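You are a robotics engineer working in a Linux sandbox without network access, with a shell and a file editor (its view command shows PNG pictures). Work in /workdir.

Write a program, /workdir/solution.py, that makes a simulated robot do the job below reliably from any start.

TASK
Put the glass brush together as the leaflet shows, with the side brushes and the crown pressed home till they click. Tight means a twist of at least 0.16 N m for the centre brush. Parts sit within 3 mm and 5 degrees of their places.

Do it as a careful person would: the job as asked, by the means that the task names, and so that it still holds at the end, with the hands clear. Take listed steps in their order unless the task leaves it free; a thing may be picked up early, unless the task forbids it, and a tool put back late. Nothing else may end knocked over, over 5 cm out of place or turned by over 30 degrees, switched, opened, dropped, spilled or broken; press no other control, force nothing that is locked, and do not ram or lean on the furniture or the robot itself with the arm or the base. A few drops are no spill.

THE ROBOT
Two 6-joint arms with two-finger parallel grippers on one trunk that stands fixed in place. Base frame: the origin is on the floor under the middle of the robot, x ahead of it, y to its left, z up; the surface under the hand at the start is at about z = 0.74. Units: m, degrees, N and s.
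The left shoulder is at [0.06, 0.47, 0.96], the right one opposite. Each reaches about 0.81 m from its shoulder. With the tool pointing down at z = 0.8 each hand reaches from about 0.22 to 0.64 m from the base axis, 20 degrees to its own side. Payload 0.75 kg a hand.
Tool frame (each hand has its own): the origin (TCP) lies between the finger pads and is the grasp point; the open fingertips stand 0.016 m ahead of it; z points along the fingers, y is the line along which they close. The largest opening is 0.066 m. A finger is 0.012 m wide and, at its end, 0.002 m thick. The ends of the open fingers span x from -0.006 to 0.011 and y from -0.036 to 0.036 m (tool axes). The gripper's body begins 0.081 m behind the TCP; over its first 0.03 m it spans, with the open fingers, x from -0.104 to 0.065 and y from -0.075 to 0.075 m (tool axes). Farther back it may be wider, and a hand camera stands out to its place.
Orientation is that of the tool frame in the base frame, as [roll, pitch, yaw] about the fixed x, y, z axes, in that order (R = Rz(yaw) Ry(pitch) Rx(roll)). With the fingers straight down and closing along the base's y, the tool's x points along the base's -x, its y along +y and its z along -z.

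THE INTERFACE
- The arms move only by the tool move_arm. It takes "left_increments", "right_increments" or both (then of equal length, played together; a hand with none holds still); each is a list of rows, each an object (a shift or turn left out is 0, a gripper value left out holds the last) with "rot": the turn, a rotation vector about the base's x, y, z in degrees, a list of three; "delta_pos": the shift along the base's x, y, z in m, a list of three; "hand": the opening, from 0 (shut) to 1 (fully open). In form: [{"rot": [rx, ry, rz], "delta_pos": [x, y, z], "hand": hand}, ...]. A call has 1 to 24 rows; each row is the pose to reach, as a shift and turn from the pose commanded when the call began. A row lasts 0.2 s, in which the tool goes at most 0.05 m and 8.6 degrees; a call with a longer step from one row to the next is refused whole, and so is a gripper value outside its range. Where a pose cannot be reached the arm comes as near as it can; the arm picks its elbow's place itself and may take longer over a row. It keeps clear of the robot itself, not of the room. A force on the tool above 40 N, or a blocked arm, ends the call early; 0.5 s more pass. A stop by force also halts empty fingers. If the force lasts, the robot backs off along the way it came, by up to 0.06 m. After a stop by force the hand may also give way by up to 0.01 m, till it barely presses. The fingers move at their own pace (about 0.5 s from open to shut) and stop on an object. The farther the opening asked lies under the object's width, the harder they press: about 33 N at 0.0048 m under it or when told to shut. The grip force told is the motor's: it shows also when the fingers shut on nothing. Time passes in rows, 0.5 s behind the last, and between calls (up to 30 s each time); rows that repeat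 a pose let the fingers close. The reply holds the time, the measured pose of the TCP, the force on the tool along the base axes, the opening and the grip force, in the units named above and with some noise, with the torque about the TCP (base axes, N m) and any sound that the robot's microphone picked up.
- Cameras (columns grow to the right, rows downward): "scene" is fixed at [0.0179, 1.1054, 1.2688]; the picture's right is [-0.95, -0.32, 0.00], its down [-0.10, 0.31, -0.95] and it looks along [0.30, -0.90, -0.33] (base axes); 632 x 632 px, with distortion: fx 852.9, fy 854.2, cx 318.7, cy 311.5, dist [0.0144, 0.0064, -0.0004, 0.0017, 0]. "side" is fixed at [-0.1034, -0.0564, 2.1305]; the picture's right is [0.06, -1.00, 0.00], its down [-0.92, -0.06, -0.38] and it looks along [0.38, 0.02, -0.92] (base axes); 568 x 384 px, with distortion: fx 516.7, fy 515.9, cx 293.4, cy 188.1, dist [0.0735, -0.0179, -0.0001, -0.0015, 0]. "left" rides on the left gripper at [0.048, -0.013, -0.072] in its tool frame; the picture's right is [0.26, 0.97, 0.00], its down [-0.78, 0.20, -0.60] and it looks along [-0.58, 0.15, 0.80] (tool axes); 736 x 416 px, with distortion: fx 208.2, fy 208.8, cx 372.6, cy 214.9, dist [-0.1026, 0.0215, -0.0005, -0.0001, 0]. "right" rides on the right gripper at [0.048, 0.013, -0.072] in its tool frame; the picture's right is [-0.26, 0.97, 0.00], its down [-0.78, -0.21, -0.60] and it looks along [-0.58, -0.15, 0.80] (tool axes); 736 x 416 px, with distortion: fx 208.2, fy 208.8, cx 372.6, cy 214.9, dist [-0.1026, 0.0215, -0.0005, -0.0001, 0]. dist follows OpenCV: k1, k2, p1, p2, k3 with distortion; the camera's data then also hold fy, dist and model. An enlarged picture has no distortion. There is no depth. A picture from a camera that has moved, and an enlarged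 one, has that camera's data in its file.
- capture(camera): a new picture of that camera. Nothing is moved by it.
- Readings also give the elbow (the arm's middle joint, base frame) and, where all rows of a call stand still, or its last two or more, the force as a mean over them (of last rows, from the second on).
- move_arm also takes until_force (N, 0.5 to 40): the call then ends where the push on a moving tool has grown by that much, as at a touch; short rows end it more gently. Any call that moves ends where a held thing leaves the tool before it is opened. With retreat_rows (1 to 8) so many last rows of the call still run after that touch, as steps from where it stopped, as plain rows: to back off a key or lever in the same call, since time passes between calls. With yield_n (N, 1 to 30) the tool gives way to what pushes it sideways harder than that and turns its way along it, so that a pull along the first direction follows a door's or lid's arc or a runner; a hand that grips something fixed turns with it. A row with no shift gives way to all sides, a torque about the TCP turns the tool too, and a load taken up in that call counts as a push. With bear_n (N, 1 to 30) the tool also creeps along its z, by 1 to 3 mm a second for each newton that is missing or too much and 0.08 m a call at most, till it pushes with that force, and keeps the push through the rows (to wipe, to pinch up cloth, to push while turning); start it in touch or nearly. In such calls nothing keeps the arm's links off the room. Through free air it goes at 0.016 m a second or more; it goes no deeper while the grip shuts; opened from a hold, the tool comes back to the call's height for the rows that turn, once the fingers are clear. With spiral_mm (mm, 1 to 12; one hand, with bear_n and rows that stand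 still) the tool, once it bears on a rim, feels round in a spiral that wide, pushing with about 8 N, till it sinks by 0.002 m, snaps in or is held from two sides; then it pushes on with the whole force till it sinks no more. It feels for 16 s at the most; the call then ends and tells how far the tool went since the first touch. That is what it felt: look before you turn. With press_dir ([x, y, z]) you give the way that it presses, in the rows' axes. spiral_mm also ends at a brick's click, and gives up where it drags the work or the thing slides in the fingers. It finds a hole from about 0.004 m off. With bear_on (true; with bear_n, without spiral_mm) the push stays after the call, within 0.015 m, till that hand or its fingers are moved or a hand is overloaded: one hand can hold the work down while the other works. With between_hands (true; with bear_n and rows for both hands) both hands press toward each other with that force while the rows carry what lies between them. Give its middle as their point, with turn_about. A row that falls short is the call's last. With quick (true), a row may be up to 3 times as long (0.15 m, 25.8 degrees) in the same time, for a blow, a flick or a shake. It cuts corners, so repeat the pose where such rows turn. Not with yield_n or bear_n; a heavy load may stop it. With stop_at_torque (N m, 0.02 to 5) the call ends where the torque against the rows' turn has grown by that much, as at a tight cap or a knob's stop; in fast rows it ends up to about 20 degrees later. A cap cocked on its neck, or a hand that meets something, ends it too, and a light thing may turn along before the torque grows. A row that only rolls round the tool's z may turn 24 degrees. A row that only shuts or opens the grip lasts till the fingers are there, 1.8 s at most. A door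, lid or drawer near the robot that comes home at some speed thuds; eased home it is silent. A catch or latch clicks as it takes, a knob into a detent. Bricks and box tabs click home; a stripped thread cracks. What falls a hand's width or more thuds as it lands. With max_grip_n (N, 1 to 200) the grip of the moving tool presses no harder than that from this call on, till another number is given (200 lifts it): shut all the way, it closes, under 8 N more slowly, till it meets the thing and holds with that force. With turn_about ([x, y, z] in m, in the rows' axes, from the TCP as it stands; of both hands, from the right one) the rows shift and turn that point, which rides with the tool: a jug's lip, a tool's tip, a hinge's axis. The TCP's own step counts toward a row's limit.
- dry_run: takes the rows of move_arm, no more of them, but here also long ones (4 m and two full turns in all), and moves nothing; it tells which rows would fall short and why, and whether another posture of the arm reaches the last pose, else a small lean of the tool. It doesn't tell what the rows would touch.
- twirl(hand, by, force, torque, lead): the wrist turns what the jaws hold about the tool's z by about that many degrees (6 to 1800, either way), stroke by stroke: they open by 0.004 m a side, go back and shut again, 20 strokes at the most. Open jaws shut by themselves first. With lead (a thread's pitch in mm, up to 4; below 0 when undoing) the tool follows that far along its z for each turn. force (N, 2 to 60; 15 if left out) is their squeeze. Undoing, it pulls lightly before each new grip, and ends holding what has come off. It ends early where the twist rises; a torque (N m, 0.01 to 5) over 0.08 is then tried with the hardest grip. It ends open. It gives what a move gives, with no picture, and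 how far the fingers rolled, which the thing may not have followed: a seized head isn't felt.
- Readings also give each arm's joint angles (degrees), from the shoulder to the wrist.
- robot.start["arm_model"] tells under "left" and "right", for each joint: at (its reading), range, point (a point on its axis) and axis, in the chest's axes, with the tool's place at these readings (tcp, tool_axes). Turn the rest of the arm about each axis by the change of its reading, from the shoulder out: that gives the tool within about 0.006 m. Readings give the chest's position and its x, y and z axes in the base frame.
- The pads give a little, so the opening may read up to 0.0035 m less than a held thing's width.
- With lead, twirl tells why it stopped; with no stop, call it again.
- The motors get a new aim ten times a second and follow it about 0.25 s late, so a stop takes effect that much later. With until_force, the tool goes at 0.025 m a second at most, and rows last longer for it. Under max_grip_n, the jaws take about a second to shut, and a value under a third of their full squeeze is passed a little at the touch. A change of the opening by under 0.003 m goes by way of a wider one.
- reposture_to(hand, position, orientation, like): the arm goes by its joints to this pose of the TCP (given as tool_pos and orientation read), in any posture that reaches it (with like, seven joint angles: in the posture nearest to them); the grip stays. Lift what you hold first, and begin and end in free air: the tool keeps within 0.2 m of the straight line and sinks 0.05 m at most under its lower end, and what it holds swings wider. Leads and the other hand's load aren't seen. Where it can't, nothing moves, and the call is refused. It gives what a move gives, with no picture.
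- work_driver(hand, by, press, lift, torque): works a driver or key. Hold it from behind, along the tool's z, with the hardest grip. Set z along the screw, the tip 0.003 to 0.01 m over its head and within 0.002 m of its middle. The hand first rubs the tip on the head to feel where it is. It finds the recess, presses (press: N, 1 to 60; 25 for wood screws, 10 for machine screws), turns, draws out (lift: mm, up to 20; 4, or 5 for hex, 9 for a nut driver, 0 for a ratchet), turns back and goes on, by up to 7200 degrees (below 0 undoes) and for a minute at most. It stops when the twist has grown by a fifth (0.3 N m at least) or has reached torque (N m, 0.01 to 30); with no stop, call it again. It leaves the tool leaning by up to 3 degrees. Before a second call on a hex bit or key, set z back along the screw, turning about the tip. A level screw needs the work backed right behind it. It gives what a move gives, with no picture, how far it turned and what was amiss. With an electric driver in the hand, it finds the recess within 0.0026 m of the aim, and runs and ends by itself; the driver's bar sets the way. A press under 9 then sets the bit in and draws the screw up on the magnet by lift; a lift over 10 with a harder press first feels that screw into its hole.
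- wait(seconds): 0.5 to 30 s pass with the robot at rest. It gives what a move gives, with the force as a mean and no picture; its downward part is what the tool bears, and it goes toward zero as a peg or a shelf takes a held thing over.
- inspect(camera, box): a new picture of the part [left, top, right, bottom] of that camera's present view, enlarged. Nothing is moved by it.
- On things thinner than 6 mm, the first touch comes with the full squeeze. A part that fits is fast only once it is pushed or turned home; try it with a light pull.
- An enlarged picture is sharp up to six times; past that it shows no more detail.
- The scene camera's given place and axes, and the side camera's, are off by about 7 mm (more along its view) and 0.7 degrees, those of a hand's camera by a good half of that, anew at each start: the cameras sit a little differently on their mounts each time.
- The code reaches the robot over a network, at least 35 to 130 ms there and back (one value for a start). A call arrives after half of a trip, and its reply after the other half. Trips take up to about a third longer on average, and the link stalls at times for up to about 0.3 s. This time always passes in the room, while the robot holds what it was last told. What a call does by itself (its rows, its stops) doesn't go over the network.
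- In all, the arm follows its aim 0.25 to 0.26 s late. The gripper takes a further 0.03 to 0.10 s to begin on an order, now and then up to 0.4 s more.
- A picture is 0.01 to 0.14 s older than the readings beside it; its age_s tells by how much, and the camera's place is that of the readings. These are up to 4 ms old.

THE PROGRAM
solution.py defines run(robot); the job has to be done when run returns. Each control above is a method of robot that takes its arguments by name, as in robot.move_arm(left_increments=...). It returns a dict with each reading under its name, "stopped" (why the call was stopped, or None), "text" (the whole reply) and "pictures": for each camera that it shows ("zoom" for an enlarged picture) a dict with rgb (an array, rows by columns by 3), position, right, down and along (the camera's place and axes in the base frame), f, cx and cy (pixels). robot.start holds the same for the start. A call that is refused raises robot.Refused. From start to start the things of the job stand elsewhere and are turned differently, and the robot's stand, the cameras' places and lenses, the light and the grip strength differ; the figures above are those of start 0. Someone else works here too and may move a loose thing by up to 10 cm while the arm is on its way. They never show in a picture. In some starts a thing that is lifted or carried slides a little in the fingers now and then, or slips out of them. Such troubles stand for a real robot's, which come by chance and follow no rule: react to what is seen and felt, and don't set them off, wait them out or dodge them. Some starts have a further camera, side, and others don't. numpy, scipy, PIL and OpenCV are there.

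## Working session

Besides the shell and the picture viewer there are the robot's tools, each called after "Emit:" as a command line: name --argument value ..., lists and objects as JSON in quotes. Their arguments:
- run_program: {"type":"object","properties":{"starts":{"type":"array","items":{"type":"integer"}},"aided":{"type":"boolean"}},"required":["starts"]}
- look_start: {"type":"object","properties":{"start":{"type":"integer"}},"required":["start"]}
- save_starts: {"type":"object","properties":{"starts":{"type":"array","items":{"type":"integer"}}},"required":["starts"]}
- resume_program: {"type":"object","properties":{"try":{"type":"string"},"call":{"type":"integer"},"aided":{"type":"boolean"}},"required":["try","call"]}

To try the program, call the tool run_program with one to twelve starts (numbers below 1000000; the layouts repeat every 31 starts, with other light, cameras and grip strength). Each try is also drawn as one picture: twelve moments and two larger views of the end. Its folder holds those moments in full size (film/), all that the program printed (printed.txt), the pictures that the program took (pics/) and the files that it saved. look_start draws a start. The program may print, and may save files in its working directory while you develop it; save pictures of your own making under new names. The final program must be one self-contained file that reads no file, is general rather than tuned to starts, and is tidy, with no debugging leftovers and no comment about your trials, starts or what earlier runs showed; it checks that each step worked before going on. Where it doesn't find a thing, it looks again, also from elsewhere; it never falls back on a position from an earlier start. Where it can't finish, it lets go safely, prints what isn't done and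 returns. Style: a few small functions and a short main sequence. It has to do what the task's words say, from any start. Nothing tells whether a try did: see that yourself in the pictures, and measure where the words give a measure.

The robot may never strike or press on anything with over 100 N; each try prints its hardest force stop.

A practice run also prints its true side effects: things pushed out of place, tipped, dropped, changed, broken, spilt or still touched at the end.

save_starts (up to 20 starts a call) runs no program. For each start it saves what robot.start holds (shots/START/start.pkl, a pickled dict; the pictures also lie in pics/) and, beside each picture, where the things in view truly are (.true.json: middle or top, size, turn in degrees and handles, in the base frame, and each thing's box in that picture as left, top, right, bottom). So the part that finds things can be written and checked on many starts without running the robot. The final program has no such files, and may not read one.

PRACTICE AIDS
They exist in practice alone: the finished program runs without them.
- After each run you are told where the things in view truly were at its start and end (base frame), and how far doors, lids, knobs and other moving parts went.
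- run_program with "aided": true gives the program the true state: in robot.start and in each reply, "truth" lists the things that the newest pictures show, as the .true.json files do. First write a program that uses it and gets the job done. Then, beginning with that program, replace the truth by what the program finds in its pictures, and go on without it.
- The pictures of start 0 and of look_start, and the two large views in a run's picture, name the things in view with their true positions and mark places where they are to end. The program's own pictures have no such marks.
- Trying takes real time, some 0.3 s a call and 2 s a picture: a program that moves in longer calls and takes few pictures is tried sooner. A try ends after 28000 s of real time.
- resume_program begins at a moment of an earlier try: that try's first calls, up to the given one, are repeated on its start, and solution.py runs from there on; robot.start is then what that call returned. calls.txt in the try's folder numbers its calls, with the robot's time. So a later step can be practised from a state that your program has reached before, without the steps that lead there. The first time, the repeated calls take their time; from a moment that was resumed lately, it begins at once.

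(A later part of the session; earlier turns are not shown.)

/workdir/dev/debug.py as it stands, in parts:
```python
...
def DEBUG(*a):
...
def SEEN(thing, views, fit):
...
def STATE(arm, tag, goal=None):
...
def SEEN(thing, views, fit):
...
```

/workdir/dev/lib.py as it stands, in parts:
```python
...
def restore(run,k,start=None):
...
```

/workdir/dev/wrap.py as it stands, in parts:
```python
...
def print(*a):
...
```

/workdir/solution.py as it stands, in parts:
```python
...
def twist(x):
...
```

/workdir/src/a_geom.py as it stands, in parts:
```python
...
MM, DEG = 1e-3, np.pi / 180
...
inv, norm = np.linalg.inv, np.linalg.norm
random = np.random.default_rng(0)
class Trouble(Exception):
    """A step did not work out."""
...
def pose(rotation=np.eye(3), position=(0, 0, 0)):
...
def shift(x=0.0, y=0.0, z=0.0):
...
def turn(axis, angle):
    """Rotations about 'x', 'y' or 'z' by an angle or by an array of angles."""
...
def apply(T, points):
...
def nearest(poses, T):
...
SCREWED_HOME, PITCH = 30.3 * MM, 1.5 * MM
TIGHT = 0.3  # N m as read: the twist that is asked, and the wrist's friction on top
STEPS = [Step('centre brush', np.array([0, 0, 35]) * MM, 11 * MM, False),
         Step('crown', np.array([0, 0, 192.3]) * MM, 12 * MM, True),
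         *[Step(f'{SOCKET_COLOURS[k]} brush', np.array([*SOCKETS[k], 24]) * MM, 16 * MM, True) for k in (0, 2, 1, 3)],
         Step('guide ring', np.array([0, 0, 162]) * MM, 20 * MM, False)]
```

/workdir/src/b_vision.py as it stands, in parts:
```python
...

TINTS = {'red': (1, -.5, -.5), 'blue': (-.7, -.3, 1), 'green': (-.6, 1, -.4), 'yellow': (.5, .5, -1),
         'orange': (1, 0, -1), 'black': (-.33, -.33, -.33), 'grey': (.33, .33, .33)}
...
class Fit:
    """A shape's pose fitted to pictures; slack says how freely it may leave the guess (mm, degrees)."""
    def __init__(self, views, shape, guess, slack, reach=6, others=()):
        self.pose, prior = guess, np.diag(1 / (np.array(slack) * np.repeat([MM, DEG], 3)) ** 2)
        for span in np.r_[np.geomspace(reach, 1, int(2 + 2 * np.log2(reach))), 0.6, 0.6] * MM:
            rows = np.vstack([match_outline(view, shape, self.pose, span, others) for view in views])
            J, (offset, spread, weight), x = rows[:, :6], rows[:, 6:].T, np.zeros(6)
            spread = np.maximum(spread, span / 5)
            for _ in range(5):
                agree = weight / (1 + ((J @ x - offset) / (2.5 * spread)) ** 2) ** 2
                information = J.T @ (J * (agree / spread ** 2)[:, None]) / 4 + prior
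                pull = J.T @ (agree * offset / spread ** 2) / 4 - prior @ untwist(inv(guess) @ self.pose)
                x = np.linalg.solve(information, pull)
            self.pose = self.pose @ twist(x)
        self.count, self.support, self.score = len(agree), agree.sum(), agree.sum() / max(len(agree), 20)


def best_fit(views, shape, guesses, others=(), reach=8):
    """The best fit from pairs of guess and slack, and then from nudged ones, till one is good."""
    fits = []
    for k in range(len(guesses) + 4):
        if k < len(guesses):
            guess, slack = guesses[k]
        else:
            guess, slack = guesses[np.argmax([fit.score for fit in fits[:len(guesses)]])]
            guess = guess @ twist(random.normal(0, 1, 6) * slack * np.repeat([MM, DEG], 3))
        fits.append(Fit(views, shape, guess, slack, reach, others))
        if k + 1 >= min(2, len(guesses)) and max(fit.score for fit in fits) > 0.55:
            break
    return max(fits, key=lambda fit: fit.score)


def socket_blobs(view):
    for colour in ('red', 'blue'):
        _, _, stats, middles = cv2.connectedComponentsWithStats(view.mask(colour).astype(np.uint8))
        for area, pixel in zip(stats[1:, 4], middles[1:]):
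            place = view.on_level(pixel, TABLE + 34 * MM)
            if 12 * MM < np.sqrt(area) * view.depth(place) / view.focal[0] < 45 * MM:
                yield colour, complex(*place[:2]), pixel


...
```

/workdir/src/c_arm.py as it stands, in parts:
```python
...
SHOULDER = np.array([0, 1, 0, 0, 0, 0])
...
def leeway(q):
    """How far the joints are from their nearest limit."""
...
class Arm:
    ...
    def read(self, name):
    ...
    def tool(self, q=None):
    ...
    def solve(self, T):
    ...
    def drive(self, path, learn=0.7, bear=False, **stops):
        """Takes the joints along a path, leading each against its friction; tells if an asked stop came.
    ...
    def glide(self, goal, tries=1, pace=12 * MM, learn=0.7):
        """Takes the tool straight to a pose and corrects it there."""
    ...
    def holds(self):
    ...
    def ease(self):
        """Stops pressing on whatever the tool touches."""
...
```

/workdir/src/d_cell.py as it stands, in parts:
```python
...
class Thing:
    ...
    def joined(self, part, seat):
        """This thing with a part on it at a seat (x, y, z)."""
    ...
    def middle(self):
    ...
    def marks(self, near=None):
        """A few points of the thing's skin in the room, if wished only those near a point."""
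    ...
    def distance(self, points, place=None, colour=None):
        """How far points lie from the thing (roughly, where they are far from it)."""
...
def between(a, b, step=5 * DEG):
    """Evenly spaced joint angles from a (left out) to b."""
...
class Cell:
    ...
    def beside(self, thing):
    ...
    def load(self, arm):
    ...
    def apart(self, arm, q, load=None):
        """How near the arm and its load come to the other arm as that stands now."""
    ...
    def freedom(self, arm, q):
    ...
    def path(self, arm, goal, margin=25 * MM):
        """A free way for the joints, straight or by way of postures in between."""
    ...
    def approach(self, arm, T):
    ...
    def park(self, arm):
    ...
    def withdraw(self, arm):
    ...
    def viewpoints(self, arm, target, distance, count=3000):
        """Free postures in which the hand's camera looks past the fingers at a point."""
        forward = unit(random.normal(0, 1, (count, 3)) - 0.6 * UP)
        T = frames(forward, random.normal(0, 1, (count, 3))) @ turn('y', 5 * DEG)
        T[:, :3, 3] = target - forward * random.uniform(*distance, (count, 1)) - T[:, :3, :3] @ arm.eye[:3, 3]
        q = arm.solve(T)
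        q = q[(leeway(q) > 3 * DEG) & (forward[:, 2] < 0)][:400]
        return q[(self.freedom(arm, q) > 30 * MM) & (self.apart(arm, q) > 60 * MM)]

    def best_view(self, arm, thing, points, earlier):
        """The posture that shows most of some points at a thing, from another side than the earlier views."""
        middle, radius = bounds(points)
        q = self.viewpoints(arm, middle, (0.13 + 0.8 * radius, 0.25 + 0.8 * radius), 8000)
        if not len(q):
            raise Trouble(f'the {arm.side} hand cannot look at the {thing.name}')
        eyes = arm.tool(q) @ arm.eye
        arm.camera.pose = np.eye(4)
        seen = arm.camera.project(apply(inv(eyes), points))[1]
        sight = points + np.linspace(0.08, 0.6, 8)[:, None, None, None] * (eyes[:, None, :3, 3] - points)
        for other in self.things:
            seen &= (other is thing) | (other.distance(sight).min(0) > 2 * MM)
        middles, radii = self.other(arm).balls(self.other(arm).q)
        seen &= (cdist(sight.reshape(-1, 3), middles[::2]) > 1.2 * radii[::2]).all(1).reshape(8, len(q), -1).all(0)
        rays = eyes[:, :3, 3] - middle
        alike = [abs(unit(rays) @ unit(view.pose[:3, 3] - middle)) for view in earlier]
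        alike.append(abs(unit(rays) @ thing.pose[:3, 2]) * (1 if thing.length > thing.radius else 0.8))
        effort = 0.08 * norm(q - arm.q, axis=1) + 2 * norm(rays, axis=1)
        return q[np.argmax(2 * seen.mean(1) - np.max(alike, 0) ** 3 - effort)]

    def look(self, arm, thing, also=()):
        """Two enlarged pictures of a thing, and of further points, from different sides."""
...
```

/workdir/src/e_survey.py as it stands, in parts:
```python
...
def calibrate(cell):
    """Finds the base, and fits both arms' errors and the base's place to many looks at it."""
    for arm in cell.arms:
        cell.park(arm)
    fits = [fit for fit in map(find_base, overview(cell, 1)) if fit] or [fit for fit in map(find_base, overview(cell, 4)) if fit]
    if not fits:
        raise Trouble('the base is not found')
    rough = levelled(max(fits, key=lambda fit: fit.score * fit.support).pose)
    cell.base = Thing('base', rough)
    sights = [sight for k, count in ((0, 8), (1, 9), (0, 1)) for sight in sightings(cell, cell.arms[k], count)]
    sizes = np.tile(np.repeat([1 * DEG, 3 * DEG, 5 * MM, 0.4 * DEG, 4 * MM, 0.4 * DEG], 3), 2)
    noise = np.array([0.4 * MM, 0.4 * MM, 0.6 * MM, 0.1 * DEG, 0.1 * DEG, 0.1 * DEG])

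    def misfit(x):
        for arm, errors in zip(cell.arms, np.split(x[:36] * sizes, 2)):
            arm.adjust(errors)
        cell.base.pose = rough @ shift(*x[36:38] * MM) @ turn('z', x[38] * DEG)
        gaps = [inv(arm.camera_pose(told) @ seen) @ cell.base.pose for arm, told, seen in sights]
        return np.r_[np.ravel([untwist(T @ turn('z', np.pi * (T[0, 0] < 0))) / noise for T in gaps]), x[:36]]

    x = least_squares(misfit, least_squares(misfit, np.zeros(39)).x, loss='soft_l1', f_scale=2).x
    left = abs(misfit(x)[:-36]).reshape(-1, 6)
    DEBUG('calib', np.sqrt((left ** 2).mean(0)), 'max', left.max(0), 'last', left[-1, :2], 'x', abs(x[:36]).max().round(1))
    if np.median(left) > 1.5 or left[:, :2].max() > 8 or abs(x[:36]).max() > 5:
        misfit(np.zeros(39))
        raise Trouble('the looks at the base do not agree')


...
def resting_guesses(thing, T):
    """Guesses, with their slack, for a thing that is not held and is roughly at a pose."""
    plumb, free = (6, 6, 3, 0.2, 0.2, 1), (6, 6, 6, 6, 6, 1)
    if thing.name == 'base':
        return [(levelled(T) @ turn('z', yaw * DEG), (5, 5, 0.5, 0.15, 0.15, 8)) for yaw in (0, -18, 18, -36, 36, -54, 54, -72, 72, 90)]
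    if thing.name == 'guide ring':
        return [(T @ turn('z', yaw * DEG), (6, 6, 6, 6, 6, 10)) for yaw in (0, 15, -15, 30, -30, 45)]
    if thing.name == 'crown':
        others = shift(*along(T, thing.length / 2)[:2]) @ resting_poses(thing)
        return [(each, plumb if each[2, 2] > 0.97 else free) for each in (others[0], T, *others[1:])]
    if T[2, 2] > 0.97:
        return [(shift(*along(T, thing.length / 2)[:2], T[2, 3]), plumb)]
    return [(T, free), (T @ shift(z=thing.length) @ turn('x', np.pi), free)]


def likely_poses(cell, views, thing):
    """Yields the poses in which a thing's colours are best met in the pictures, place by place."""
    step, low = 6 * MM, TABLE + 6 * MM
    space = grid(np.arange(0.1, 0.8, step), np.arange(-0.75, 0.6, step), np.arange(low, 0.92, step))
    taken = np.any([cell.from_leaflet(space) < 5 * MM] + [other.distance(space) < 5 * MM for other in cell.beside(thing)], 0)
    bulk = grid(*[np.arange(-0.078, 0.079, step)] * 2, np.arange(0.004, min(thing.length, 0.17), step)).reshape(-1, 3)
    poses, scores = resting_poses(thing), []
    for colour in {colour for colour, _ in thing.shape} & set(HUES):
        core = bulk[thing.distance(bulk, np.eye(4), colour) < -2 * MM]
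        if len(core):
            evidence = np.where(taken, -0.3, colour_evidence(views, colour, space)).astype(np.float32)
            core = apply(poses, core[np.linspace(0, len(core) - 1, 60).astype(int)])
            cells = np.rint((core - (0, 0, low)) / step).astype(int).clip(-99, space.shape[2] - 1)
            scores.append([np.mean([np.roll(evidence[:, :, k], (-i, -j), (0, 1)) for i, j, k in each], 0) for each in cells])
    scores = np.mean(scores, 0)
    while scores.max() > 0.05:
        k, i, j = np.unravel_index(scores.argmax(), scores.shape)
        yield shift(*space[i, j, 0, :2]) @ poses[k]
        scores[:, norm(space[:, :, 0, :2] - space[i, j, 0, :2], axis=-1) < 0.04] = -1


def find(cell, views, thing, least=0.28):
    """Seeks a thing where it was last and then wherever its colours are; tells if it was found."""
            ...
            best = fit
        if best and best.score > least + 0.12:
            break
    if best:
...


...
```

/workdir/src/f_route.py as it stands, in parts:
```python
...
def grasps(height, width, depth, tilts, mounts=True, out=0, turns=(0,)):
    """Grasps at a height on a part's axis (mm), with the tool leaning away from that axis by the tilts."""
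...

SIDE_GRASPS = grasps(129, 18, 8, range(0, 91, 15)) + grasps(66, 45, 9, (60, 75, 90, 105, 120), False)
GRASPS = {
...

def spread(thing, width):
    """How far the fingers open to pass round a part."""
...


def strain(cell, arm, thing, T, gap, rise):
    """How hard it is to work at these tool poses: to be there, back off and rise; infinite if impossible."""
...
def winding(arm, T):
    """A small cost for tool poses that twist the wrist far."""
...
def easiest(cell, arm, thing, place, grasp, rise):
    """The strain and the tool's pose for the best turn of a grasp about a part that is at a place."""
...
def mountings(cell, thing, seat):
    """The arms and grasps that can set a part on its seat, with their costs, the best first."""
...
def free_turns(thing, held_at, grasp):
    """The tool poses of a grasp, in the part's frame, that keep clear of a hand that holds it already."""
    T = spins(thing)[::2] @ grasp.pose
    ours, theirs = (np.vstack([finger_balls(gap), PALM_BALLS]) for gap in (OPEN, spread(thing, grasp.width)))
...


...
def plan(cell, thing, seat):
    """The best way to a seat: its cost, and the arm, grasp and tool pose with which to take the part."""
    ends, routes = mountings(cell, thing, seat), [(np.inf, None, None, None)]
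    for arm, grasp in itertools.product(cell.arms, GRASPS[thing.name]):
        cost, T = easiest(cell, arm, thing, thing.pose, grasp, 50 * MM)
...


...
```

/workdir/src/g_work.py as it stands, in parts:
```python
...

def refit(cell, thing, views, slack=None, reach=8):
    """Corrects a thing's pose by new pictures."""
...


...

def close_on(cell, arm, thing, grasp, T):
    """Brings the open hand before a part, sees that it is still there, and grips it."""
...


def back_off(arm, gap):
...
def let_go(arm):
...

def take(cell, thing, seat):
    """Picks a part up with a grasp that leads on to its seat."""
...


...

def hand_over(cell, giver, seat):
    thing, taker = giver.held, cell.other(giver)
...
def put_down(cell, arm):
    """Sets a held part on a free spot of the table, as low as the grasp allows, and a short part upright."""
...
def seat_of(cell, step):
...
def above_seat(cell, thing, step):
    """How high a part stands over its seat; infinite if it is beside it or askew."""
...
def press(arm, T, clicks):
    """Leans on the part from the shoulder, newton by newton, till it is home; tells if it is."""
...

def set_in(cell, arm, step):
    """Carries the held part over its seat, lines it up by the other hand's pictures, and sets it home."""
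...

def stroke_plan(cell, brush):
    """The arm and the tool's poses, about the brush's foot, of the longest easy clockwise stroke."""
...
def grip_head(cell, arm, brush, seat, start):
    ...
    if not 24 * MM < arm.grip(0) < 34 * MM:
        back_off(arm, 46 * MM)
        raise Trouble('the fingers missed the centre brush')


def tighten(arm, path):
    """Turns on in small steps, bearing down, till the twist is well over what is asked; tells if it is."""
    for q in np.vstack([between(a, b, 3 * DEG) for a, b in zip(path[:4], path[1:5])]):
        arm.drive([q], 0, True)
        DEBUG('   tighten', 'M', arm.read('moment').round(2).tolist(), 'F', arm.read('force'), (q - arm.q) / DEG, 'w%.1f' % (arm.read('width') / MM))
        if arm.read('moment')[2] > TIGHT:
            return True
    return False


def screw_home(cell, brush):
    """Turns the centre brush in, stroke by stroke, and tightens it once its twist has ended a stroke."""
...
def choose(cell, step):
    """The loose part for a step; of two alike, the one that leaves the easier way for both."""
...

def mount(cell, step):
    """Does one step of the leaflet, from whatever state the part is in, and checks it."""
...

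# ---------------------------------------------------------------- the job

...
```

```bash
cd /workdir; cat > dev/ed.py <<'E'
def sub(f,a,b):
    f='/workdir/src/'+f; s=open(f).read(); assert s.count(a)==1,(f,a,s.count(a))
    open(f,'w').write(s.replace(a,b))
def cut(f,a,b,new):
    f='/workdir/src/'+f; s=open(f).read(); i=s.index(a); j=s.index(b,i) if b else len(s); open(f,'w').write(s[:i]+new+s[j:])
E
cp -r src dev/src_018; export PYTHONPATH=$PYTHONPATH:dev; python3 - <<'E'
from ed import *
sub('b_vision.py',"TINTS = {'red': (1, -.5, -.5), 'blue': (-.7, -.3, 1), 'green': (-.6, 1, -.4), 'yellow': (.5, .5, -1),","TINTS = {'red': (.94, -.57, -.57), 'blue': (-.77, -.37, .94), 'green': (-.67, .94, -.47), 'yellow': (.5, .5, -1),")
f='e_survey.py'
sub(f,"""    return [(T, free), (T @ shift(z=thing.length) @ turn('x', np.pi), free)]""","""    bristles = max((size for _, size in thing.shape), key=lambda size: size[4])
    return [(T, free), (T @ shift(z=bristles[2] + bristles[3]) @ turn('x', np.pi), free)]""")
sub(f,"def find(cell, views, thing, least=0.28):","def find(cell, views, thing, least=0.3):")
sub(f,"if best and best.score > least + 0.12:","if best and best.score > least + 0.08:")
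sub(f,"np.arange(0.1, 0.8, step)","np.arange(0.15, 0.8, step)")
f='d_cell.py'
sub(f,"""        return q[(self.freedom(arm, q) > 30 * MM) & (self.apart(arm, q) > 60 * MM)]
""","""        q = q[(self.freedom(arm, q) > 30 * MM) & (self.apart(arm, q) > 60 * MM)]
        if not len(q):
            raise Trouble(f'the {arm.side} hand finds no place to look from')
        return q
""")
sub(f,"""        if not len(q):
            raise Trouble(f'the {arm.side} hand cannot look at the {thing.name}')
""","")
f='f_route.py'
cut(f,"SIDE_GRASPS =","def spread(",'''TILTS = np.r_[0:50:5, 50:91:10]
SIDE_GRASPS = grasps(129, 18, 8, TILTS) + grasps(66, 45, 9, range(50, 131, 10), False)
GRASPS = {
    'centre brush': grasps(151, 29, 7, TILTS) + grasps(80, 53, 9, range(50, 131, 10), False),
    'crown': grasps(8, 30, 12, TILTS) + grasps(8, 30, 12, range(100, 161, 15), False),
    'red brush': SIDE_GRASPS,
    'blue brush': SIDE_GRASPS,
    'guide ring': grasps(6, 10, 12, range(-40, 41, 10), out=58, turns=(25, 35, 45, 55, 65)),
}


def spins(thing):
    """The turns about its axis that leave a part as it was."""
    return turn('z', np.arange(0, 360, 90 if thing.name == 'guide ring' else 6) * DEG)


''')
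sub(f,"T = spins(thing)[::2] @ grasp.pose","T = spins(thing)[::3] @ grasp.pose")
sub(f,"""    ends, routes = mountings(cell, thing, seat), [(np.inf, None, None, None)]
""","""    ends, routes = [] if seat is None else mountings(cell, thing, seat), [(np.inf, None, None, None)]
""")
sub(f,'''    """The best way to a seat: its cost, and the arm, grasp and tool pose with which to take the part."""''','''    """The best way to a seat (or just aside): its cost, and the arm, grasp and tool pose that take the part."""''')
f='g_work.py'
cut(f,"def refit(","def close_on(",'''def refit(cell, thing, views, guesses, reach=8):
    """Corrects a thing's pose by new pictures; tells if they show it."""
    fit = best_fit(views, thing.shape, guesses, cell.beside(thing), reach)
    SEEN(thing, views, fit)
    if fit.score > 0.37:
        thing.pose = fit.pose
    return fit.score > 0.37


def check_base(cell, views):
    if not refit(cell, cell.base, views, resting_guesses(cell.base, cell.base.pose)):
        raise Trouble('the base has moved')


def locate(cell, arm, thing):
    cell.park(cell.other(arm))
    if not find(cell, cell.look(arm, thing), thing, 0.42):
        thing.pose = None
        cell.loose.remove(thing)
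        raise Trouble(f'the {thing.name} is not where it was seen')


''')
cut(f,"def take(","def hand_over(",'''def take(cell, thing, seat=None):
    """Picks a part up with a grasp that leads on to its seat; returns the arm, or None if there is no way."""
    locate(cell, plan(cell, thing, seat)[1] or cell.arms[int(thing.middle()[1] < 0)], thing)
    cost, arm, grasp, T = plan(cell, thing, seat)
    if arm:
        cell.park(cell.other(arm))
        DEBUG('take', thing.name, arm.side, round(np.arccos(-grasp.pose[2, 2]) / DEG), grasp.mounts, 'cost %.2f' % cost)
        close_on(cell, arm, thing, grasp, T)
        arm.glide(shift(z=50 * MM) @ T, pace=8 * MM)
        cell.withdraw(arm)
    return arm


def make_room(cell, thing):
    """Puts aside the nearest loose part that can be taken."""
    others = [other for other in cell.loose if other is not thing]
    for other in sorted(others, key=lambda other: other.distance(thing.marks()).min())[:3]:
        arm = take(cell, other)
        if arm:
            return put_down(cell, arm)


def measure_held(cell, arm, also=()):
    """The free hand looks how a part lies in the other one, where it may have slid or swung."""
    thing, pads = arm.held, arm.tool() @ shift(z=8 * MM)
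    slips = [pads @ turn('y', swing * DEG) @ shift(x * MM, 0, z * MM) @ inv(pads)
             for x, z in ((0, 0), (0, 10), (10, 0), (-10, 0)) for swing in (0, 10, -10, 22, -22, 40, -40)]
    for _ in range(2):
        if not arm.holds():
            raise Trouble(f'the {thing.name} has slipped out')
        views = cell.look(cell.other(arm), thing, also)
        if refit(cell, thing, views, [(slip @ thing.pose, (6, 6, 6, 4, 4, 3)) for slip in slips]):
            arm.grasp = inv(arm.tool()) @ thing.pose
            return views
    put_down(cell, arm)
    raise Trouble(f'the {thing.name} is not seen in the hand')


''')
cut(f,"def set_in(","def stroke_plan(",'''def dip(arm, T):
    """Lowers a held part through a tool pose by the shoulder alone, whose arc is steady; tells if it got by."""
    q, foot = arm.solve(T), arm.grasp[:3, 3]
    sink = SHOULDER / norm(apply(inv(arm.mount) @ T, foot)[:2])
    for _ in range(10):
        arm.glide(arm.tool(q - 5 * MM * sink))
        crossing = arm.q + sink * apply(arm.tool() - T, foot)[2]
        miss = norm(apply(arm.tool(crossing) - T, foot))
        DEBUG('   miss %.1f' % (miss / MM), (arm.tool() - T)[:3, 3] / MM)
        if miss < 0.7 * MM and norm(arm.q - q + 5 * MM * sink) < 1 * DEG:
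            break
    arm.drive([crossing + depth * MM * sink for depth in (-2, 1, 4, 7)], learn=0)
    STATE(arm, 'dip', T)
    return arm.tool()[2, 3] < T[2, 3] - 2.5 * MM


def set_in(cell, arm, step):
    """Carries the held part over its seat, lines it up by the other hand's pictures, and sets it home."""
    thing, hover = arm.held, shift(z=step.entry + 18 * MM)
    for attempt in range(6):
        options = seat_of(cell, step) @ spins(thing) @ inv(arm.grasp)
        costs = strain(cell, arm, thing, options, spread(thing, arm.width), 45 * MM) + winding(arm, options)
        if costs.min() == np.inf:
            break
        T = options[costs.argmin()] if attempt % 3 == 0 else nearest(options, arm.tool())
        cell.park(cell.other(arm))
        cell.approach(arm, hover @ T)
        check_base(cell, measure_held(cell, arm, [cell.base.marks(seat_of(cell, step)[:3, 3])]))
        T = nearest(seat_of(cell, step) @ spins(thing) @ inv(arm.grasp), arm.tool())
        if leeway(arm.solve(T)) < 0 or norm((hover @ T - arm.tool())[:2, 3]) > 12 * MM:
            continue
        arm.clicked = False
        for miss in np.r_[[[0, 0]], random.normal(0, 0.8 * MM, (2, 2))]:
            if dip(arm, shift(*miss, step.entry) @ T):
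                arm.glide(T, pace=3 * MM, learn=0)
                STATE(arm, 'down', T)
                if arm.tool()[2, 3] < T[2, 3] + step.entry - 4 * MM and press(arm, T, step.clicks):
                    return let_go(arm)
                break
        arm.ease()
        arm.glide(hover @ T, pace=4 * MM)
    put_down(cell, arm)
    raise Trouble(f'the {thing.name} does not go in')


def push_home(cell, thing, step):
    """Grips a part that stands in its seat and presses it home."""
    for _, arm, grasp in mountings(cell, thing, thing.pose)[:1]:
        cell.park(cell.other(arm))
        close_on(cell, arm, thing, grasp, easiest(cell, arm, thing, thing.pose, grasp, 45 * MM)[1])
        arm.clicked = False
        press(arm, shift(z=-above_seat(cell, thing, step)) @ arm.tool(), step.clicks)
        let_go(arm)
        return arm
    raise Trouble(f'no hand can press the {thing.name} home')


def check_seat(cell, thing, step, arm):
    """Looks if a part that was let go sits on its seat."""
    views = cell.look(arm, thing, [cell.base.marks(thing.middle())])
    check_base(cell, views)
    slack = (1, 1, 5, 5, 5, 1) if thing.name == 'guide ring' else (1, 1, 5, 0.7, 0.7, 1)
    thing.pose = seat_of(cell, step)
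    seen = refit(cell, thing, views, [(thing.pose, slack), (shift(z=6 * MM) @ thing.pose, slack)], 6)
    DEBUG('  above seat %.1f' % (above_seat(cell, thing, step) / MM))
    if not seen or above_seat(cell, thing, step) > 2.5 * MM:
        raise Trouble(f'the {thing.name} is not on its seat')


''')
cut(f,"def tighten(","def screw_home(",'''def tighten(arm, path):
    """Turns on in small steps, bearing down, till the twist is well over what is asked; tells if it is."""
    for q in np.vstack([between(a, b, 2 * DEG) for a, b in zip(path[:4], path[1:5])]):
        arm.drive([q], 0, True)
        DEBUG('   tighten', 'M %.2f' % -(arm.read('moment') @ arm.tool()[:3, 2]), 'F', arm.read('force'), (q - arm.q) / DEG, 'w%.1f' % (arm.read('width') / MM))
        if -arm.read('moment') @ arm.tool()[:3, 2] > TIGHT:
            return True
    return False


''')
sub('a_geom.py',"TIGHT = 0.3  # N m as read: the twist that is asked, and the wrist's friction on top","TIGHT = 0.37  # N m as read: the twist that is asked, the wrist's friction and a margin")
sub(f,'''    back_off(arm, 46 * MM)
    return arm, tight
''','''    back_off(arm, 46 * MM)
    if not tight:
        raise Trouble('the centre brush does not get tight')
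    return arm
''')
cut(f,"def mount(","# ---------------------------------------------------------------- the job",'''def bring(cell, step):
    """Gets a step's part into its seat from whatever state it is in; returns it and the arm that did it."""
    arm = next((arm for arm in cell.arms if arm.held), None)
    thing = arm.held if arm else choose(cell, step)
    if not arm and above_seat(cell, thing, step) < step.entry - 4 * MM:
        return thing, push_home(cell, thing, step)
    arm = arm or take(cell, thing, seat_of(cell, step))
    if not arm:
        make_room(cell, thing)
        raise Trouble(f'no hand could get at the {thing.name}')
    if not arm.mounts:
        arm = hand_over(cell, arm, seat_of(cell, step))
    set_in(cell, arm, step)
    return thing, arm


def mount(cell, step):
    """Does one step of the leaflet and checks it."""
    thing, arm = bring(cell, step)
    cell.park(arm)
    check_seat(cell, thing, step, cell.other(arm))
    if thing.name == 'centre brush':
        step = step._replace(seat=np.array([0, 0, SCREWED_HOME]))
        check_seat(cell, thing, step, screw_home(cell, thing))
    cell.base = cell.base.joined(thing, step.seat)
    cell.loose.remove(thing)
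    cell.parts.remove(thing)


''')
E
cat > dev/q8.py <<'E'
from lib import *
for run in sys.argv[1:]:
  out=[]
  for k in range(7):
    try: cell=restore(run,k)
    except IndexError: break
    S=pickle.load(open(f'runs/{run}/states.pkl','rb'))[k]
    n=len(S['loose']); step=STEPS[7-n]
    t0=time.time(); th=choose(cell,step); t1=time.time(); cost,arm,g,T=plan(cell,th,seat_of(cell,step))
    out.append('%s %.1f %s%d%s (%.0f,%.1fs)'%(step.name[:3],cost,arm and arm.side[0],np.arccos(-g.pose[2,2])/DEG+.1 if g else 0,'' if g and g.mounts else 'H',t1-t0,time.time()-t1))
  print(run,' | '.join(out))
E
python3 dev/q8.py 018_start11 018_start12 018_start6
```

```text
018_start11 cen 0.5 r10 (0,0.5s) | cro 1.9 l160H (0,0.3s) | cro 2.5 r130H (0,0.4s) | cro 1.7 l25 (0,0.4s) | cro 2.4 r130H (0,0.4s) | cro 2.5 r160H (0,0.3s) | cro 2.5 r130H (0,0.3s)
018_start12 cen 0.3 r0 (0,0.5s) | cro 8.2 r160H (0,0.5s) | red 1.2 l90H (2,0.5s) | red 1.2 l90H (0,0.7s) | blu 1.1 l35 (4,1.2s) | blu 1.9 l90H (0,1.0s) | gui 1.1 r30 (0,0.4s)
018_start6 cen 0.6 r20 (0,0.4s) | cro 3.2 r25 (0,0.3s) | red 0.4 l5 (3,0.6s) | red 1.2 r35 (0,0.7s) | blu 1.2 l90H (2,0.8s) | blu 0.8 l20 (0,0.5s) | gui 1.2 r30 (0,0.3s)
```

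```bash
cd /workdir; export PYTHONPATH=$PYTHONPATH:dev; python3 - <<'E'
from ed import *
cut('b_vision.py',"def best_fit(","def socket_blobs(",'''def best_fit(views, shape, guesses, others=(), reach=8):
    """The best fit from pairs of guess and slack, and then from nudged ones, till one is good."""
    fits = []
    for k in range(len(guesses) + 4):
        if k < len(guesses):
            guess, slack = guesses[k]
        else:
            guess, slack = guesses[np.argmax([fit.merit for fit in fits[:len(guesses)]])]
            guess = guess @ twist(random.normal(0, 1, 6) * slack * np.repeat([MM, DEG], 3))
        fits.append(Fit(views, shape, guess, slack, reach, others))
        best = max(fits, key=lambda fit: fit.merit)
        if best.score > 0.52 and k + 1 >= min(2, len(guesses)):
            break
    return best


''')
sub('b_vision.py',"        self.count, self.support, self.score = len(agree), agree.sum(), agree.sum() / max(len(agree), 20)\n","""        self.count, self.support, self.score = len(agree), agree.sum(), agree.sum() / max(len(agree), 20)
        self.merit = self.score * self.support
""")
sub('e_survey.py',"key=lambda fit: fit.score * fit.support","key=lambda fit: fit.merit")
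sub('g_work.py',"T = options[costs.argmin()] if attempt % 3 == 0 else nearest(options, arm.tool())\n","T = options[np.argmin(costs + (attempt > 0) * norm(options - arm.tool(), axis=(1, 2)))]\n")
E
dev/build.sh dev/wrap.py; python3 -m pyflakes solution.py 2>&1 | grep -v redefinition | head
```

```text
python3.13: No module named pyflakes
```

Emit:
run_program --starts '[4,11,15,32,33,38,41,43,68,101]' --aided true

```text
start 4: the program ran to its end; ended at 1328 s after 501 calls; force stops 0; side effects: none; picture: runs/019_start4/film.png
truly, at the start (base frame, m): brush base middle [0.355, -0.11, 0.763], turned -90.0 degrees; guide ring middle [0.337, -0.521, 0.754], turned -80.0 degrees; centre brush middle [0.446, -0.25, 0.827], turned 24.0 degrees; crown brush middle [0.244, -0.411, 0.767], turned -51.0 degrees; side brush middle [0.32, 0.267, 0.819], turned -34.0 degrees; side brush middle [0.579, 0.161, 0.763], turned -177.0 degrees; side brush middle [0.466, 0.051, 0.819], turned 162.0 degrees; side brush middle [0.353, 0.027, 0.819], turned -136.0 degrees; side brush board middle [0.335, 0.14, 0.753], turned -90.0 degrees; centre brush board middle [0.303, -0.41, 0.752], turned -69.0 degrees; glass brush leaflet middle [0.654, -0.073, 0.873], turned -103.0 degrees
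truly, at the end (base frame, m): brush base middle [0.356, -0.11, 0.763], turned -89.0 degrees; guide ring middle [0.356, -0.11, 0.908], turned -179.0 degrees; centre brush middle [0.356, -0.11, 0.857], turned 45.0 degrees; crown brush middle [0.356, -0.11, 0.951], turned -125.0 degrees; side brush middle [0.314, -0.07, 0.843], turned 53.0 degrees; side brush middle [0.396, -0.068, 0.843], turned 17.0 degrees; side brush middle [0.315, -0.152, 0.843], turned 111.0 degrees; side brush middle [0.397, -0.15, 0.843], turned -37.0 degrees; centre brush board middle [0.303, -0.41, 0.752], turned -69.0 degrees
mounted 7 cpu 111 |

start 11: the program ran to its end; ended at 1515 s after 557 calls; force stops 0; side effects: none; picture: runs/019_start11/film.png
truly, at the start (base frame, m): brush base middle [0.39, -0.009, 0.763], turned 4.0 degrees; guide ring middle [0.535, -0.36, 0.754], turned -152.0 degrees; centre brush middle [0.479, -0.164, 0.835], turned -91.0 degrees; crown brush middle [0.518, 0.029, 0.759], turned 94.0 degrees; side brush middle [0.375, 0.331, 0.771], turned -93.0 degrees; side brush middle [0.573, 0.335, 0.819], turned -114.0 degrees; side brush middle [0.529, 0.208, 0.771], turned -162.0 degrees; side brush middle [0.554, 0.097, 0.819], turned 122.0 degrees; side brush board middle [0.45, 0.245, 0.753], turned -92.0 degrees; centre brush board middle [0.444, -0.29, 0.752], turned -85.0 degrees; glass brush leaflet middle [0.762, 0.008, 0.873], turned -86.0 degrees
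truly, at the end (base frame, m): brush base middle [0.388, -0.008, 0.763], turned 3.0 degrees; guide ring middle [0.388, -0.007, 0.908], turned -87.0 degrees; centre brush middle [0.388, -0.008, 0.857], turned -69.0 degrees; crown brush middle [0.388, -0.008, 0.951], turned 56.0 degrees; side brush middle [0.349, -0.05, 0.843], turned 60.0 degrees; side brush middle [0.345, 0.032, 0.843], turned -139.0 degrees; side brush middle [0.431, -0.047, 0.843], turned 18.0 degrees; side brush middle [0.427, 0.035, 0.843], turned 50.0 degrees; centre brush board middle [0.444, -0.29, 0.752], turned -85.0 degrees; side brush board middle [0.451, 0.24, 0.753], turned -92.0 degrees
mounted 7 cpu 126 |

start 15: the program ran to its end; ended at 1428 s after 524 calls; force stops 0; side effects: none; picture: runs/019_start15/film.png
truly, at the start (base frame, m): brush base middle [0.405, -0.06, 0.763], turned -90.0 degrees; guide ring middle [0.319, -0.445, 0.754], turned -171.0 degrees; centre brush middle [0.538, -0.268, 0.827], turned -86.0 degrees; crown brush middle [0.457, -0.192, 0.759], turned -159.0 degrees; side brush middle [0.448, 0.067, 0.819], turned -73.0 degrees; side brush middle [0.34, 0.317, 0.819], turned 52.0 degrees; side brush middle [0.53, 0.094, 0.819], turned -170.0 degrees; side brush middle [0.469, 0.215, 0.771], turned -175.0 degrees; side brush board middle [0.385, 0.19, 0.753], turned -90.0 degrees; centre brush board middle [0.31, -0.337, 0.752], turned -86.0 degrees; glass brush leaflet middle [0.696, -0.012, 0.873], turned -89.0 degrees
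truly, at the end (base frame, m): brush base middle [0.405, -0.059, 0.763], turned -90.0 degrees; guide ring middle [0.406, -0.059, 0.908], turned 0.0 degrees; centre brush middle [0.405, -0.059, 0.857], turned -74.0 degrees; crown brush middle [0.405, -0.059, 0.951], turned -144.0 degrees; side brush middle [0.364, -0.019, 0.843], turned -71.0 degrees; side brush middle [0.364, -0.101, 0.843], turned 132.0 degrees; side brush middle [0.446, -0.018, 0.843], turned 145.0 degrees; side brush middle [0.446, -0.1, 0.843], turned 118.0 degrees; centre brush board middle [0.31, -0.337, 0.752], turned -86.0 degrees; side brush board middle [0.384, 0.19, 0.753], turned -90.0 degrees
mounted 7 cpu 118 |

start 32: the program ran to its end; ended at 1614 s after 578 calls; force stops 0; side effects: none; picture: runs/019_start32/film.png
truly, at the start (base frame, m): brush base middle [0.467, -0.055, 0.763], turned -80.0 degrees; guide ring middle [0.383, -0.472, 0.753], turned 130.0 degrees; centre brush middle [0.568, -0.37, 0.767], turned -101.0 degrees; crown brush middle [0.535, -0.213, 0.759], turned 121.0 degrees; side brush middle [0.331, 0.159, 0.771], turned -177.0 degrees; side brush middle [0.318, -0.069, 0.819], turned -63.0 degrees; side brush middle [0.463, 0.327, 0.819], turned -95.0 degrees; side brush middle [0.527, 0.153, 0.819], turned 18.0 degrees; side brush board middle [0.324, 0.178, 0.753], turned -91.0 degrees; centre brush board middle [0.38, -0.338, 0.752], turned -92.0 degrees; glass brush leaflet middle [0.698, -0.061, 0.873], turned -96.0 degrees
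truly, at the end (base frame, m): brush base middle [0.465, -0.055, 0.763], turned -79.0 degrees; guide ring middle [0.466, -0.054, 0.908], turned 11.0 degrees; centre brush middle [0.465, -0.055, 0.857], turned -37.0 degrees; crown brush middle [0.465, -0.055, 0.951], turned 138.0 degrees; side brush middle [0.513, -0.088, 0.843], turned 109.0 degrees; side brush middle [0.433, -0.102, 0.843], turned -68.0 degrees; side brush middle [0.498, -0.007, 0.843], turned -76.0 degrees; side brush middle [0.418, -0.022, 0.843], turned 14.0 degrees; centre brush board middle [0.38, -0.338, 0.752], turned -92.0 degrees; side brush board middle [0.324, 0.178, 0.753], turned -91.0 degrees
mounted 7 cpu 136 |

start 33: the program ran to its end; ended at 1403 s after 528 calls; force stops 0; side effects: none; picture: runs/019_start33/film.png
truly, at the start (base frame, m): brush base middle [0.476, -0.114, 0.763], turned -89.0 degrees; guide ring middle [0.485, -0.483, 0.753], turned -120.0 degrees; centre brush middle [0.582, -0.307, 0.827], turned 116.0 degrees; crown brush middle [0.469, -0.267, 0.767], turned 88.0 degrees; side brush middle [0.566, 0.148, 0.819], turned 12.0 degrees; side brush middle [0.367, 0.273, 0.819], turned -176.0 degrees; side brush middle [0.525, 0.063, 0.819], turned 170.0 degrees; side brush middle [0.503, 0.279, 0.819], turned -116.0 degrees; folded teal t-shirt middle [0.574, 0.776, 0.769], turned -89.0 degrees; folded teal t-shirt middle [0.591, 0.781, 0.749], turned -91.0 degrees; centre brush board middle [0.421, -0.395, 0.752], turned -86.0 degrees; side brush board middle [0.407, 0.114, 0.753], turned -73.0 degrees
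truly, at the end (base frame, m): brush base middle [0.476, -0.113, 0.763], turned -88.0 degrees; guide ring middle [0.476, -0.114, 0.908], turned 2.0 degrees; centre brush middle [0.476, -0.113, 0.857], turned 124.0 degrees; crown brush middle [0.476, -0.113, 0.951], turned 172.0 degrees; side brush middle [0.434, -0.074, 0.843], turned -19.0 degrees; side brush middle [0.516, -0.071, 0.843], turned -129.0 degrees; side brush middle [0.437, -0.156, 0.843], turned -143.0 degrees; side brush middle [0.519, -0.153, 0.843], turned -76.0 degrees; centre brush board middle [0.421, -0.395, 0.752], turned -86.0 degrees
mounted 7 cpu 108 |

start 38: the program ran to its end; ended at 1471 s after 516 calls; force stops 0; side effects: none; picture: runs/019_start38/film.png
truly, at the start (base frame, m): brush base middle [0.38, -0.145, 0.763], turned 78.0 degrees; guide ring middle [0.531, -0.466, 0.753], turned -172.0 degrees; centre brush middle [0.582, -0.253, 0.827], turned -5.0 degrees; crown brush middle [0.419, -0.453, 0.767], turned 17.0 degrees; side brush middle [0.364, 0.119, 0.772], turned -34.0 degrees; side brush middle [0.437, 0.28, 0.819], turned -140.0 degrees; side brush middle [0.564, 0.053, 0.819], turned 27.0 degrees; side brush middle [0.561, 0.229, 0.763], turned -24.0 degrees; side brush board middle [0.435, 0.14, 0.753], turned -90.0 degrees; centre brush board middle [0.421, -0.449, 0.752], turned -73.0 degrees
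truly, at the end (base frame, m): brush base middle [0.381, -0.144, 0.763], turned 77.0 degrees; guide ring middle [0.381, -0.144, 0.908], turned -13.0 degrees; centre brush middle [0.381, -0.144, 0.857], turned 13.0 degrees; crown brush middle [0.381, -0.144, 0.951], turned 61.0 degrees; side brush middle [0.412, -0.193, 0.843], turned -143.0 degrees; side brush middle [0.332, -0.175, 0.843], turned -109.0 degrees; side brush middle [0.43, -0.113, 0.843], turned 11.0 degrees; side brush middle [0.35, -0.095, 0.843], turned 3.0 degrees; centre brush board middle [0.421, -0.449, 0.752], turned -73.0 degrees
mounted 7 cpu 115 |

start 41: the program ran to its end; ended at 1425 s after 531 calls; force stops 0; side effects: none; picture: runs/019_start41/film.png
truly, at the start (base frame, m): brush base middle [0.438, -0.083, 0.763], turned -114.0 degrees; guide ring middle [0.369, -0.413, 0.754], turned 51.0 degrees; centre brush middle [0.415, -0.268, 0.835], turned -93.0 degrees; crown brush middle [0.297, -0.255, 0.767], turned -9.0 degrees; side brush middle [0.518, 0.203, 0.819], turned -49.0 degrees; side brush middle [0.299, 0.122, 0.771], turned -41.0 degrees; side brush middle [0.473, 0.311, 0.819], turned 2.0 degrees; side brush middle [0.368, 0.328, 0.819], turned 87.0 degrees; side brush board middle [0.323, 0.196, 0.753], turned -91.0 degrees; centre brush board middle [0.366, -0.346, 0.752], turned -93.0 degrees; glass brush leaflet middle [0.695, -0.011, 0.873], turned -89.0 degrees
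truly, at the end (base frame, m): brush base middle [0.438, -0.084, 0.763], turned -113.0 degrees; guide ring middle [0.438, -0.083, 0.908], turned 157.0 degrees; centre brush middle [0.438, -0.084, 0.857], turned -76.0 degrees; crown brush middle [0.438, -0.084, 0.951], turned -142.0 degrees; side brush middle [0.46, -0.137, 0.843], turned -170.0 degrees; side brush middle [0.384, -0.106, 0.843], turned 79.0 degrees; side brush middle [0.491, -0.062, 0.843], turned -114.0 degrees; side brush middle [0.416, -0.03, 0.843], turned -47.0 degrees; centre brush board middle [0.365, -0.346, 0.752], turned -92.0 degrees; side brush board middle [0.324, 0.194, 0.753], turned -92.0 degrees
mounted 7 cpu 113 |

start 43: the program ran to its end; ended at 1572 s after 569 calls; force stops 0; side effects: none; picture: runs/019_start43/film.png
truly, at the start (base frame, m): brush base middle [0.405, -0.11, 0.763], turned -90.0 degrees; guide ring middle [0.347, -0.483, 0.754], turned -40.0 degrees; centre brush middle [0.311, -0.273, 0.835], turned 67.0 degrees; crown brush middle [0.479, -0.242, 0.759], turned 157.0 degrees; side brush middle [0.313, 0.154, 0.773], turned 26.0 degrees; side brush middle [0.306, 0.366, 0.763], turned 35.0 degrees; side brush middle [0.375, 0.02, 0.819], turned 149.0 degrees; side brush middle [0.434, 0.27, 0.763], turned -85.0 degrees; centre brush board middle [0.313, -0.378, 0.752], turned -87.0 degrees; side brush board middle [0.386, 0.141, 0.753], turned -90.0 degrees; glass brush leaflet middle [0.693, -0.1, 0.873], turned -101.0 degrees
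truly, at the end (base frame, m): brush base middle [0.405, -0.109, 0.763], turned -91.0 degrees; guide ring middle [0.404, -0.109, 0.908], turned -91.0 degrees; centre brush middle [0.405, -0.109, 0.857], turned -48.0 degrees; crown brush middle [0.405, -0.109, 0.951], turned 177.0 degrees; side brush middle [0.365, -0.067, 0.843], turned 79.0 degrees; side brush middle [0.363, -0.149, 0.843], turned 47.0 degrees; side brush middle [0.447, -0.069, 0.843], turned -179.0 degrees; side brush middle [0.445, -0.151, 0.843], turned 9.0 degrees; centre brush board middle [0.313, -0.378, 0.752], turned -87.0 degrees
mounted 7 cpu 137 |

start 68: the program ran to its end; ended at 1483 s after 566 calls; force stops 0; side effects: none; picture: runs/019_start68/film.png
truly, at the start (base frame, m): brush base middle [0.446, -0.001, 0.763], turned -88.0 degrees; guide ring middle [0.518, -0.342, 0.754], turned 75.0 degrees; centre brush middle [0.553, -0.22, 0.827], turned 83.0 degrees; crown brush middle [0.601, -0.138, 0.759], turned -56.0 degrees; side brush middle [0.483, 0.387, 0.819], turned -27.0 degrees; side brush middle [0.559, 0.294, 0.819], turned 86.0 degrees; side brush middle [0.439, 0.239, 0.773], turned 34.0 degrees; side brush middle [0.366, 0.132, 0.819], turned 169.0 degrees; centre brush board middle [0.429, -0.269, 0.752], turned -91.0 degrees; side brush board middle [0.422, 0.24, 0.753], turned -94.0 degrees; glass brush leaflet middle [0.757, -0.084, 0.873], turned -95.0 degrees
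truly, at the end (base frame, m): brush base middle [0.438, 0.015, 0.763], turned -100.0 degrees; guide ring middle [0.438, 0.015, 0.908], turned 170.0 degrees; centre brush middle [0.438, 0.015, 0.857], turned 94.0 degrees; crown brush middle [0.438, 0.015, 0.951], turned -33.0 degrees; side brush middle [0.404, 0.062, 0.843], turned -75.0 degrees; side brush middle [0.485, 0.048, 0.843], turned 6.0 degrees; side brush middle [0.39, -0.019, 0.843], turned -176.0 degrees; side brush middle [0.471, -0.033, 0.843], turned -145.0 degrees; centre brush board middle [0.429, -0.269, 0.752], turned -91.0 degrees; side brush board middle [0.422, 0.24, 0.753], turned -94.0 degrees
mounted 7 cpu 116 |

start 101: the program ran to its end; ended at 1325 s after 500 calls; force stops 0; side effects: none; picture: runs/019_start101/film.png
truly, at the start (base frame, m): brush base middle [0.436, -0.113, 0.763], turned -90.0 degrees; guide ring middle [0.529, -0.457, 0.753], turned -176.0 degrees; centre brush middle [0.576, -0.311, 0.827], turned -135.0 degrees; crown brush middle [0.371, -0.305, 0.767], turned 12.0 degrees; side brush middle [0.394, 0.247, 0.819], turned 94.0 degrees; side brush middle [0.536, 0.251, 0.819], turned -34.0 degrees; side brush middle [0.486, 0.032, 0.819], turned -42.0 degrees; side brush middle [0.571, 0.138, 0.819], turned -173.0 degrees; side brush board middle [0.435, 0.14, 0.753], turned -90.0 degrees; centre brush board middle [0.424, -0.411, 0.752], turned -90.0 degrees
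truly, at the end (base frame, m): brush base middle [0.437, -0.113, 0.763], turned -89.0 degrees; guide ring middle [0.437, -0.112, 0.908], turned 1.0 degrees; centre brush middle [0.437, -0.113, 0.857], turned -122.0 degrees; crown brush middle [0.437, -0.113, 0.951], turned 27.0 degrees; side brush middle [0.479, -0.153, 0.843], turned 134.0 degrees; side brush middle [0.478, -0.071, 0.843], turned -114.0 degrees; side brush middle [0.397, -0.155, 0.843], turned -16.0 degrees; side brush middle [0.396, -0.073, 0.843], turned 166.0 degrees; centre brush board middle [0.424, -0.411, 0.752], turned -90.0 degrees
mounted 7 cpu 110 |
```

```bash
cd /workdir && wc -l src/*.py && cat dev/build.sh && ls runs | tail -5
```

```text
  117 src/a_geom.py
  219 src/b_vision.py
  178 src/c_arm.py
  238 src/d_cell.py
  195 src/e_survey.py
  109 src/f_route.py
  379 src/g_work.py
 1435 total
#!/bin/bash
cd /workdir; cat src/*.py dev/debug.py "$@" > solution.py; python3 -c "import ast;ast.parse(open('solution.py').read())"
019_start38
019_start4
019_start41
019_start43
019_start68
```

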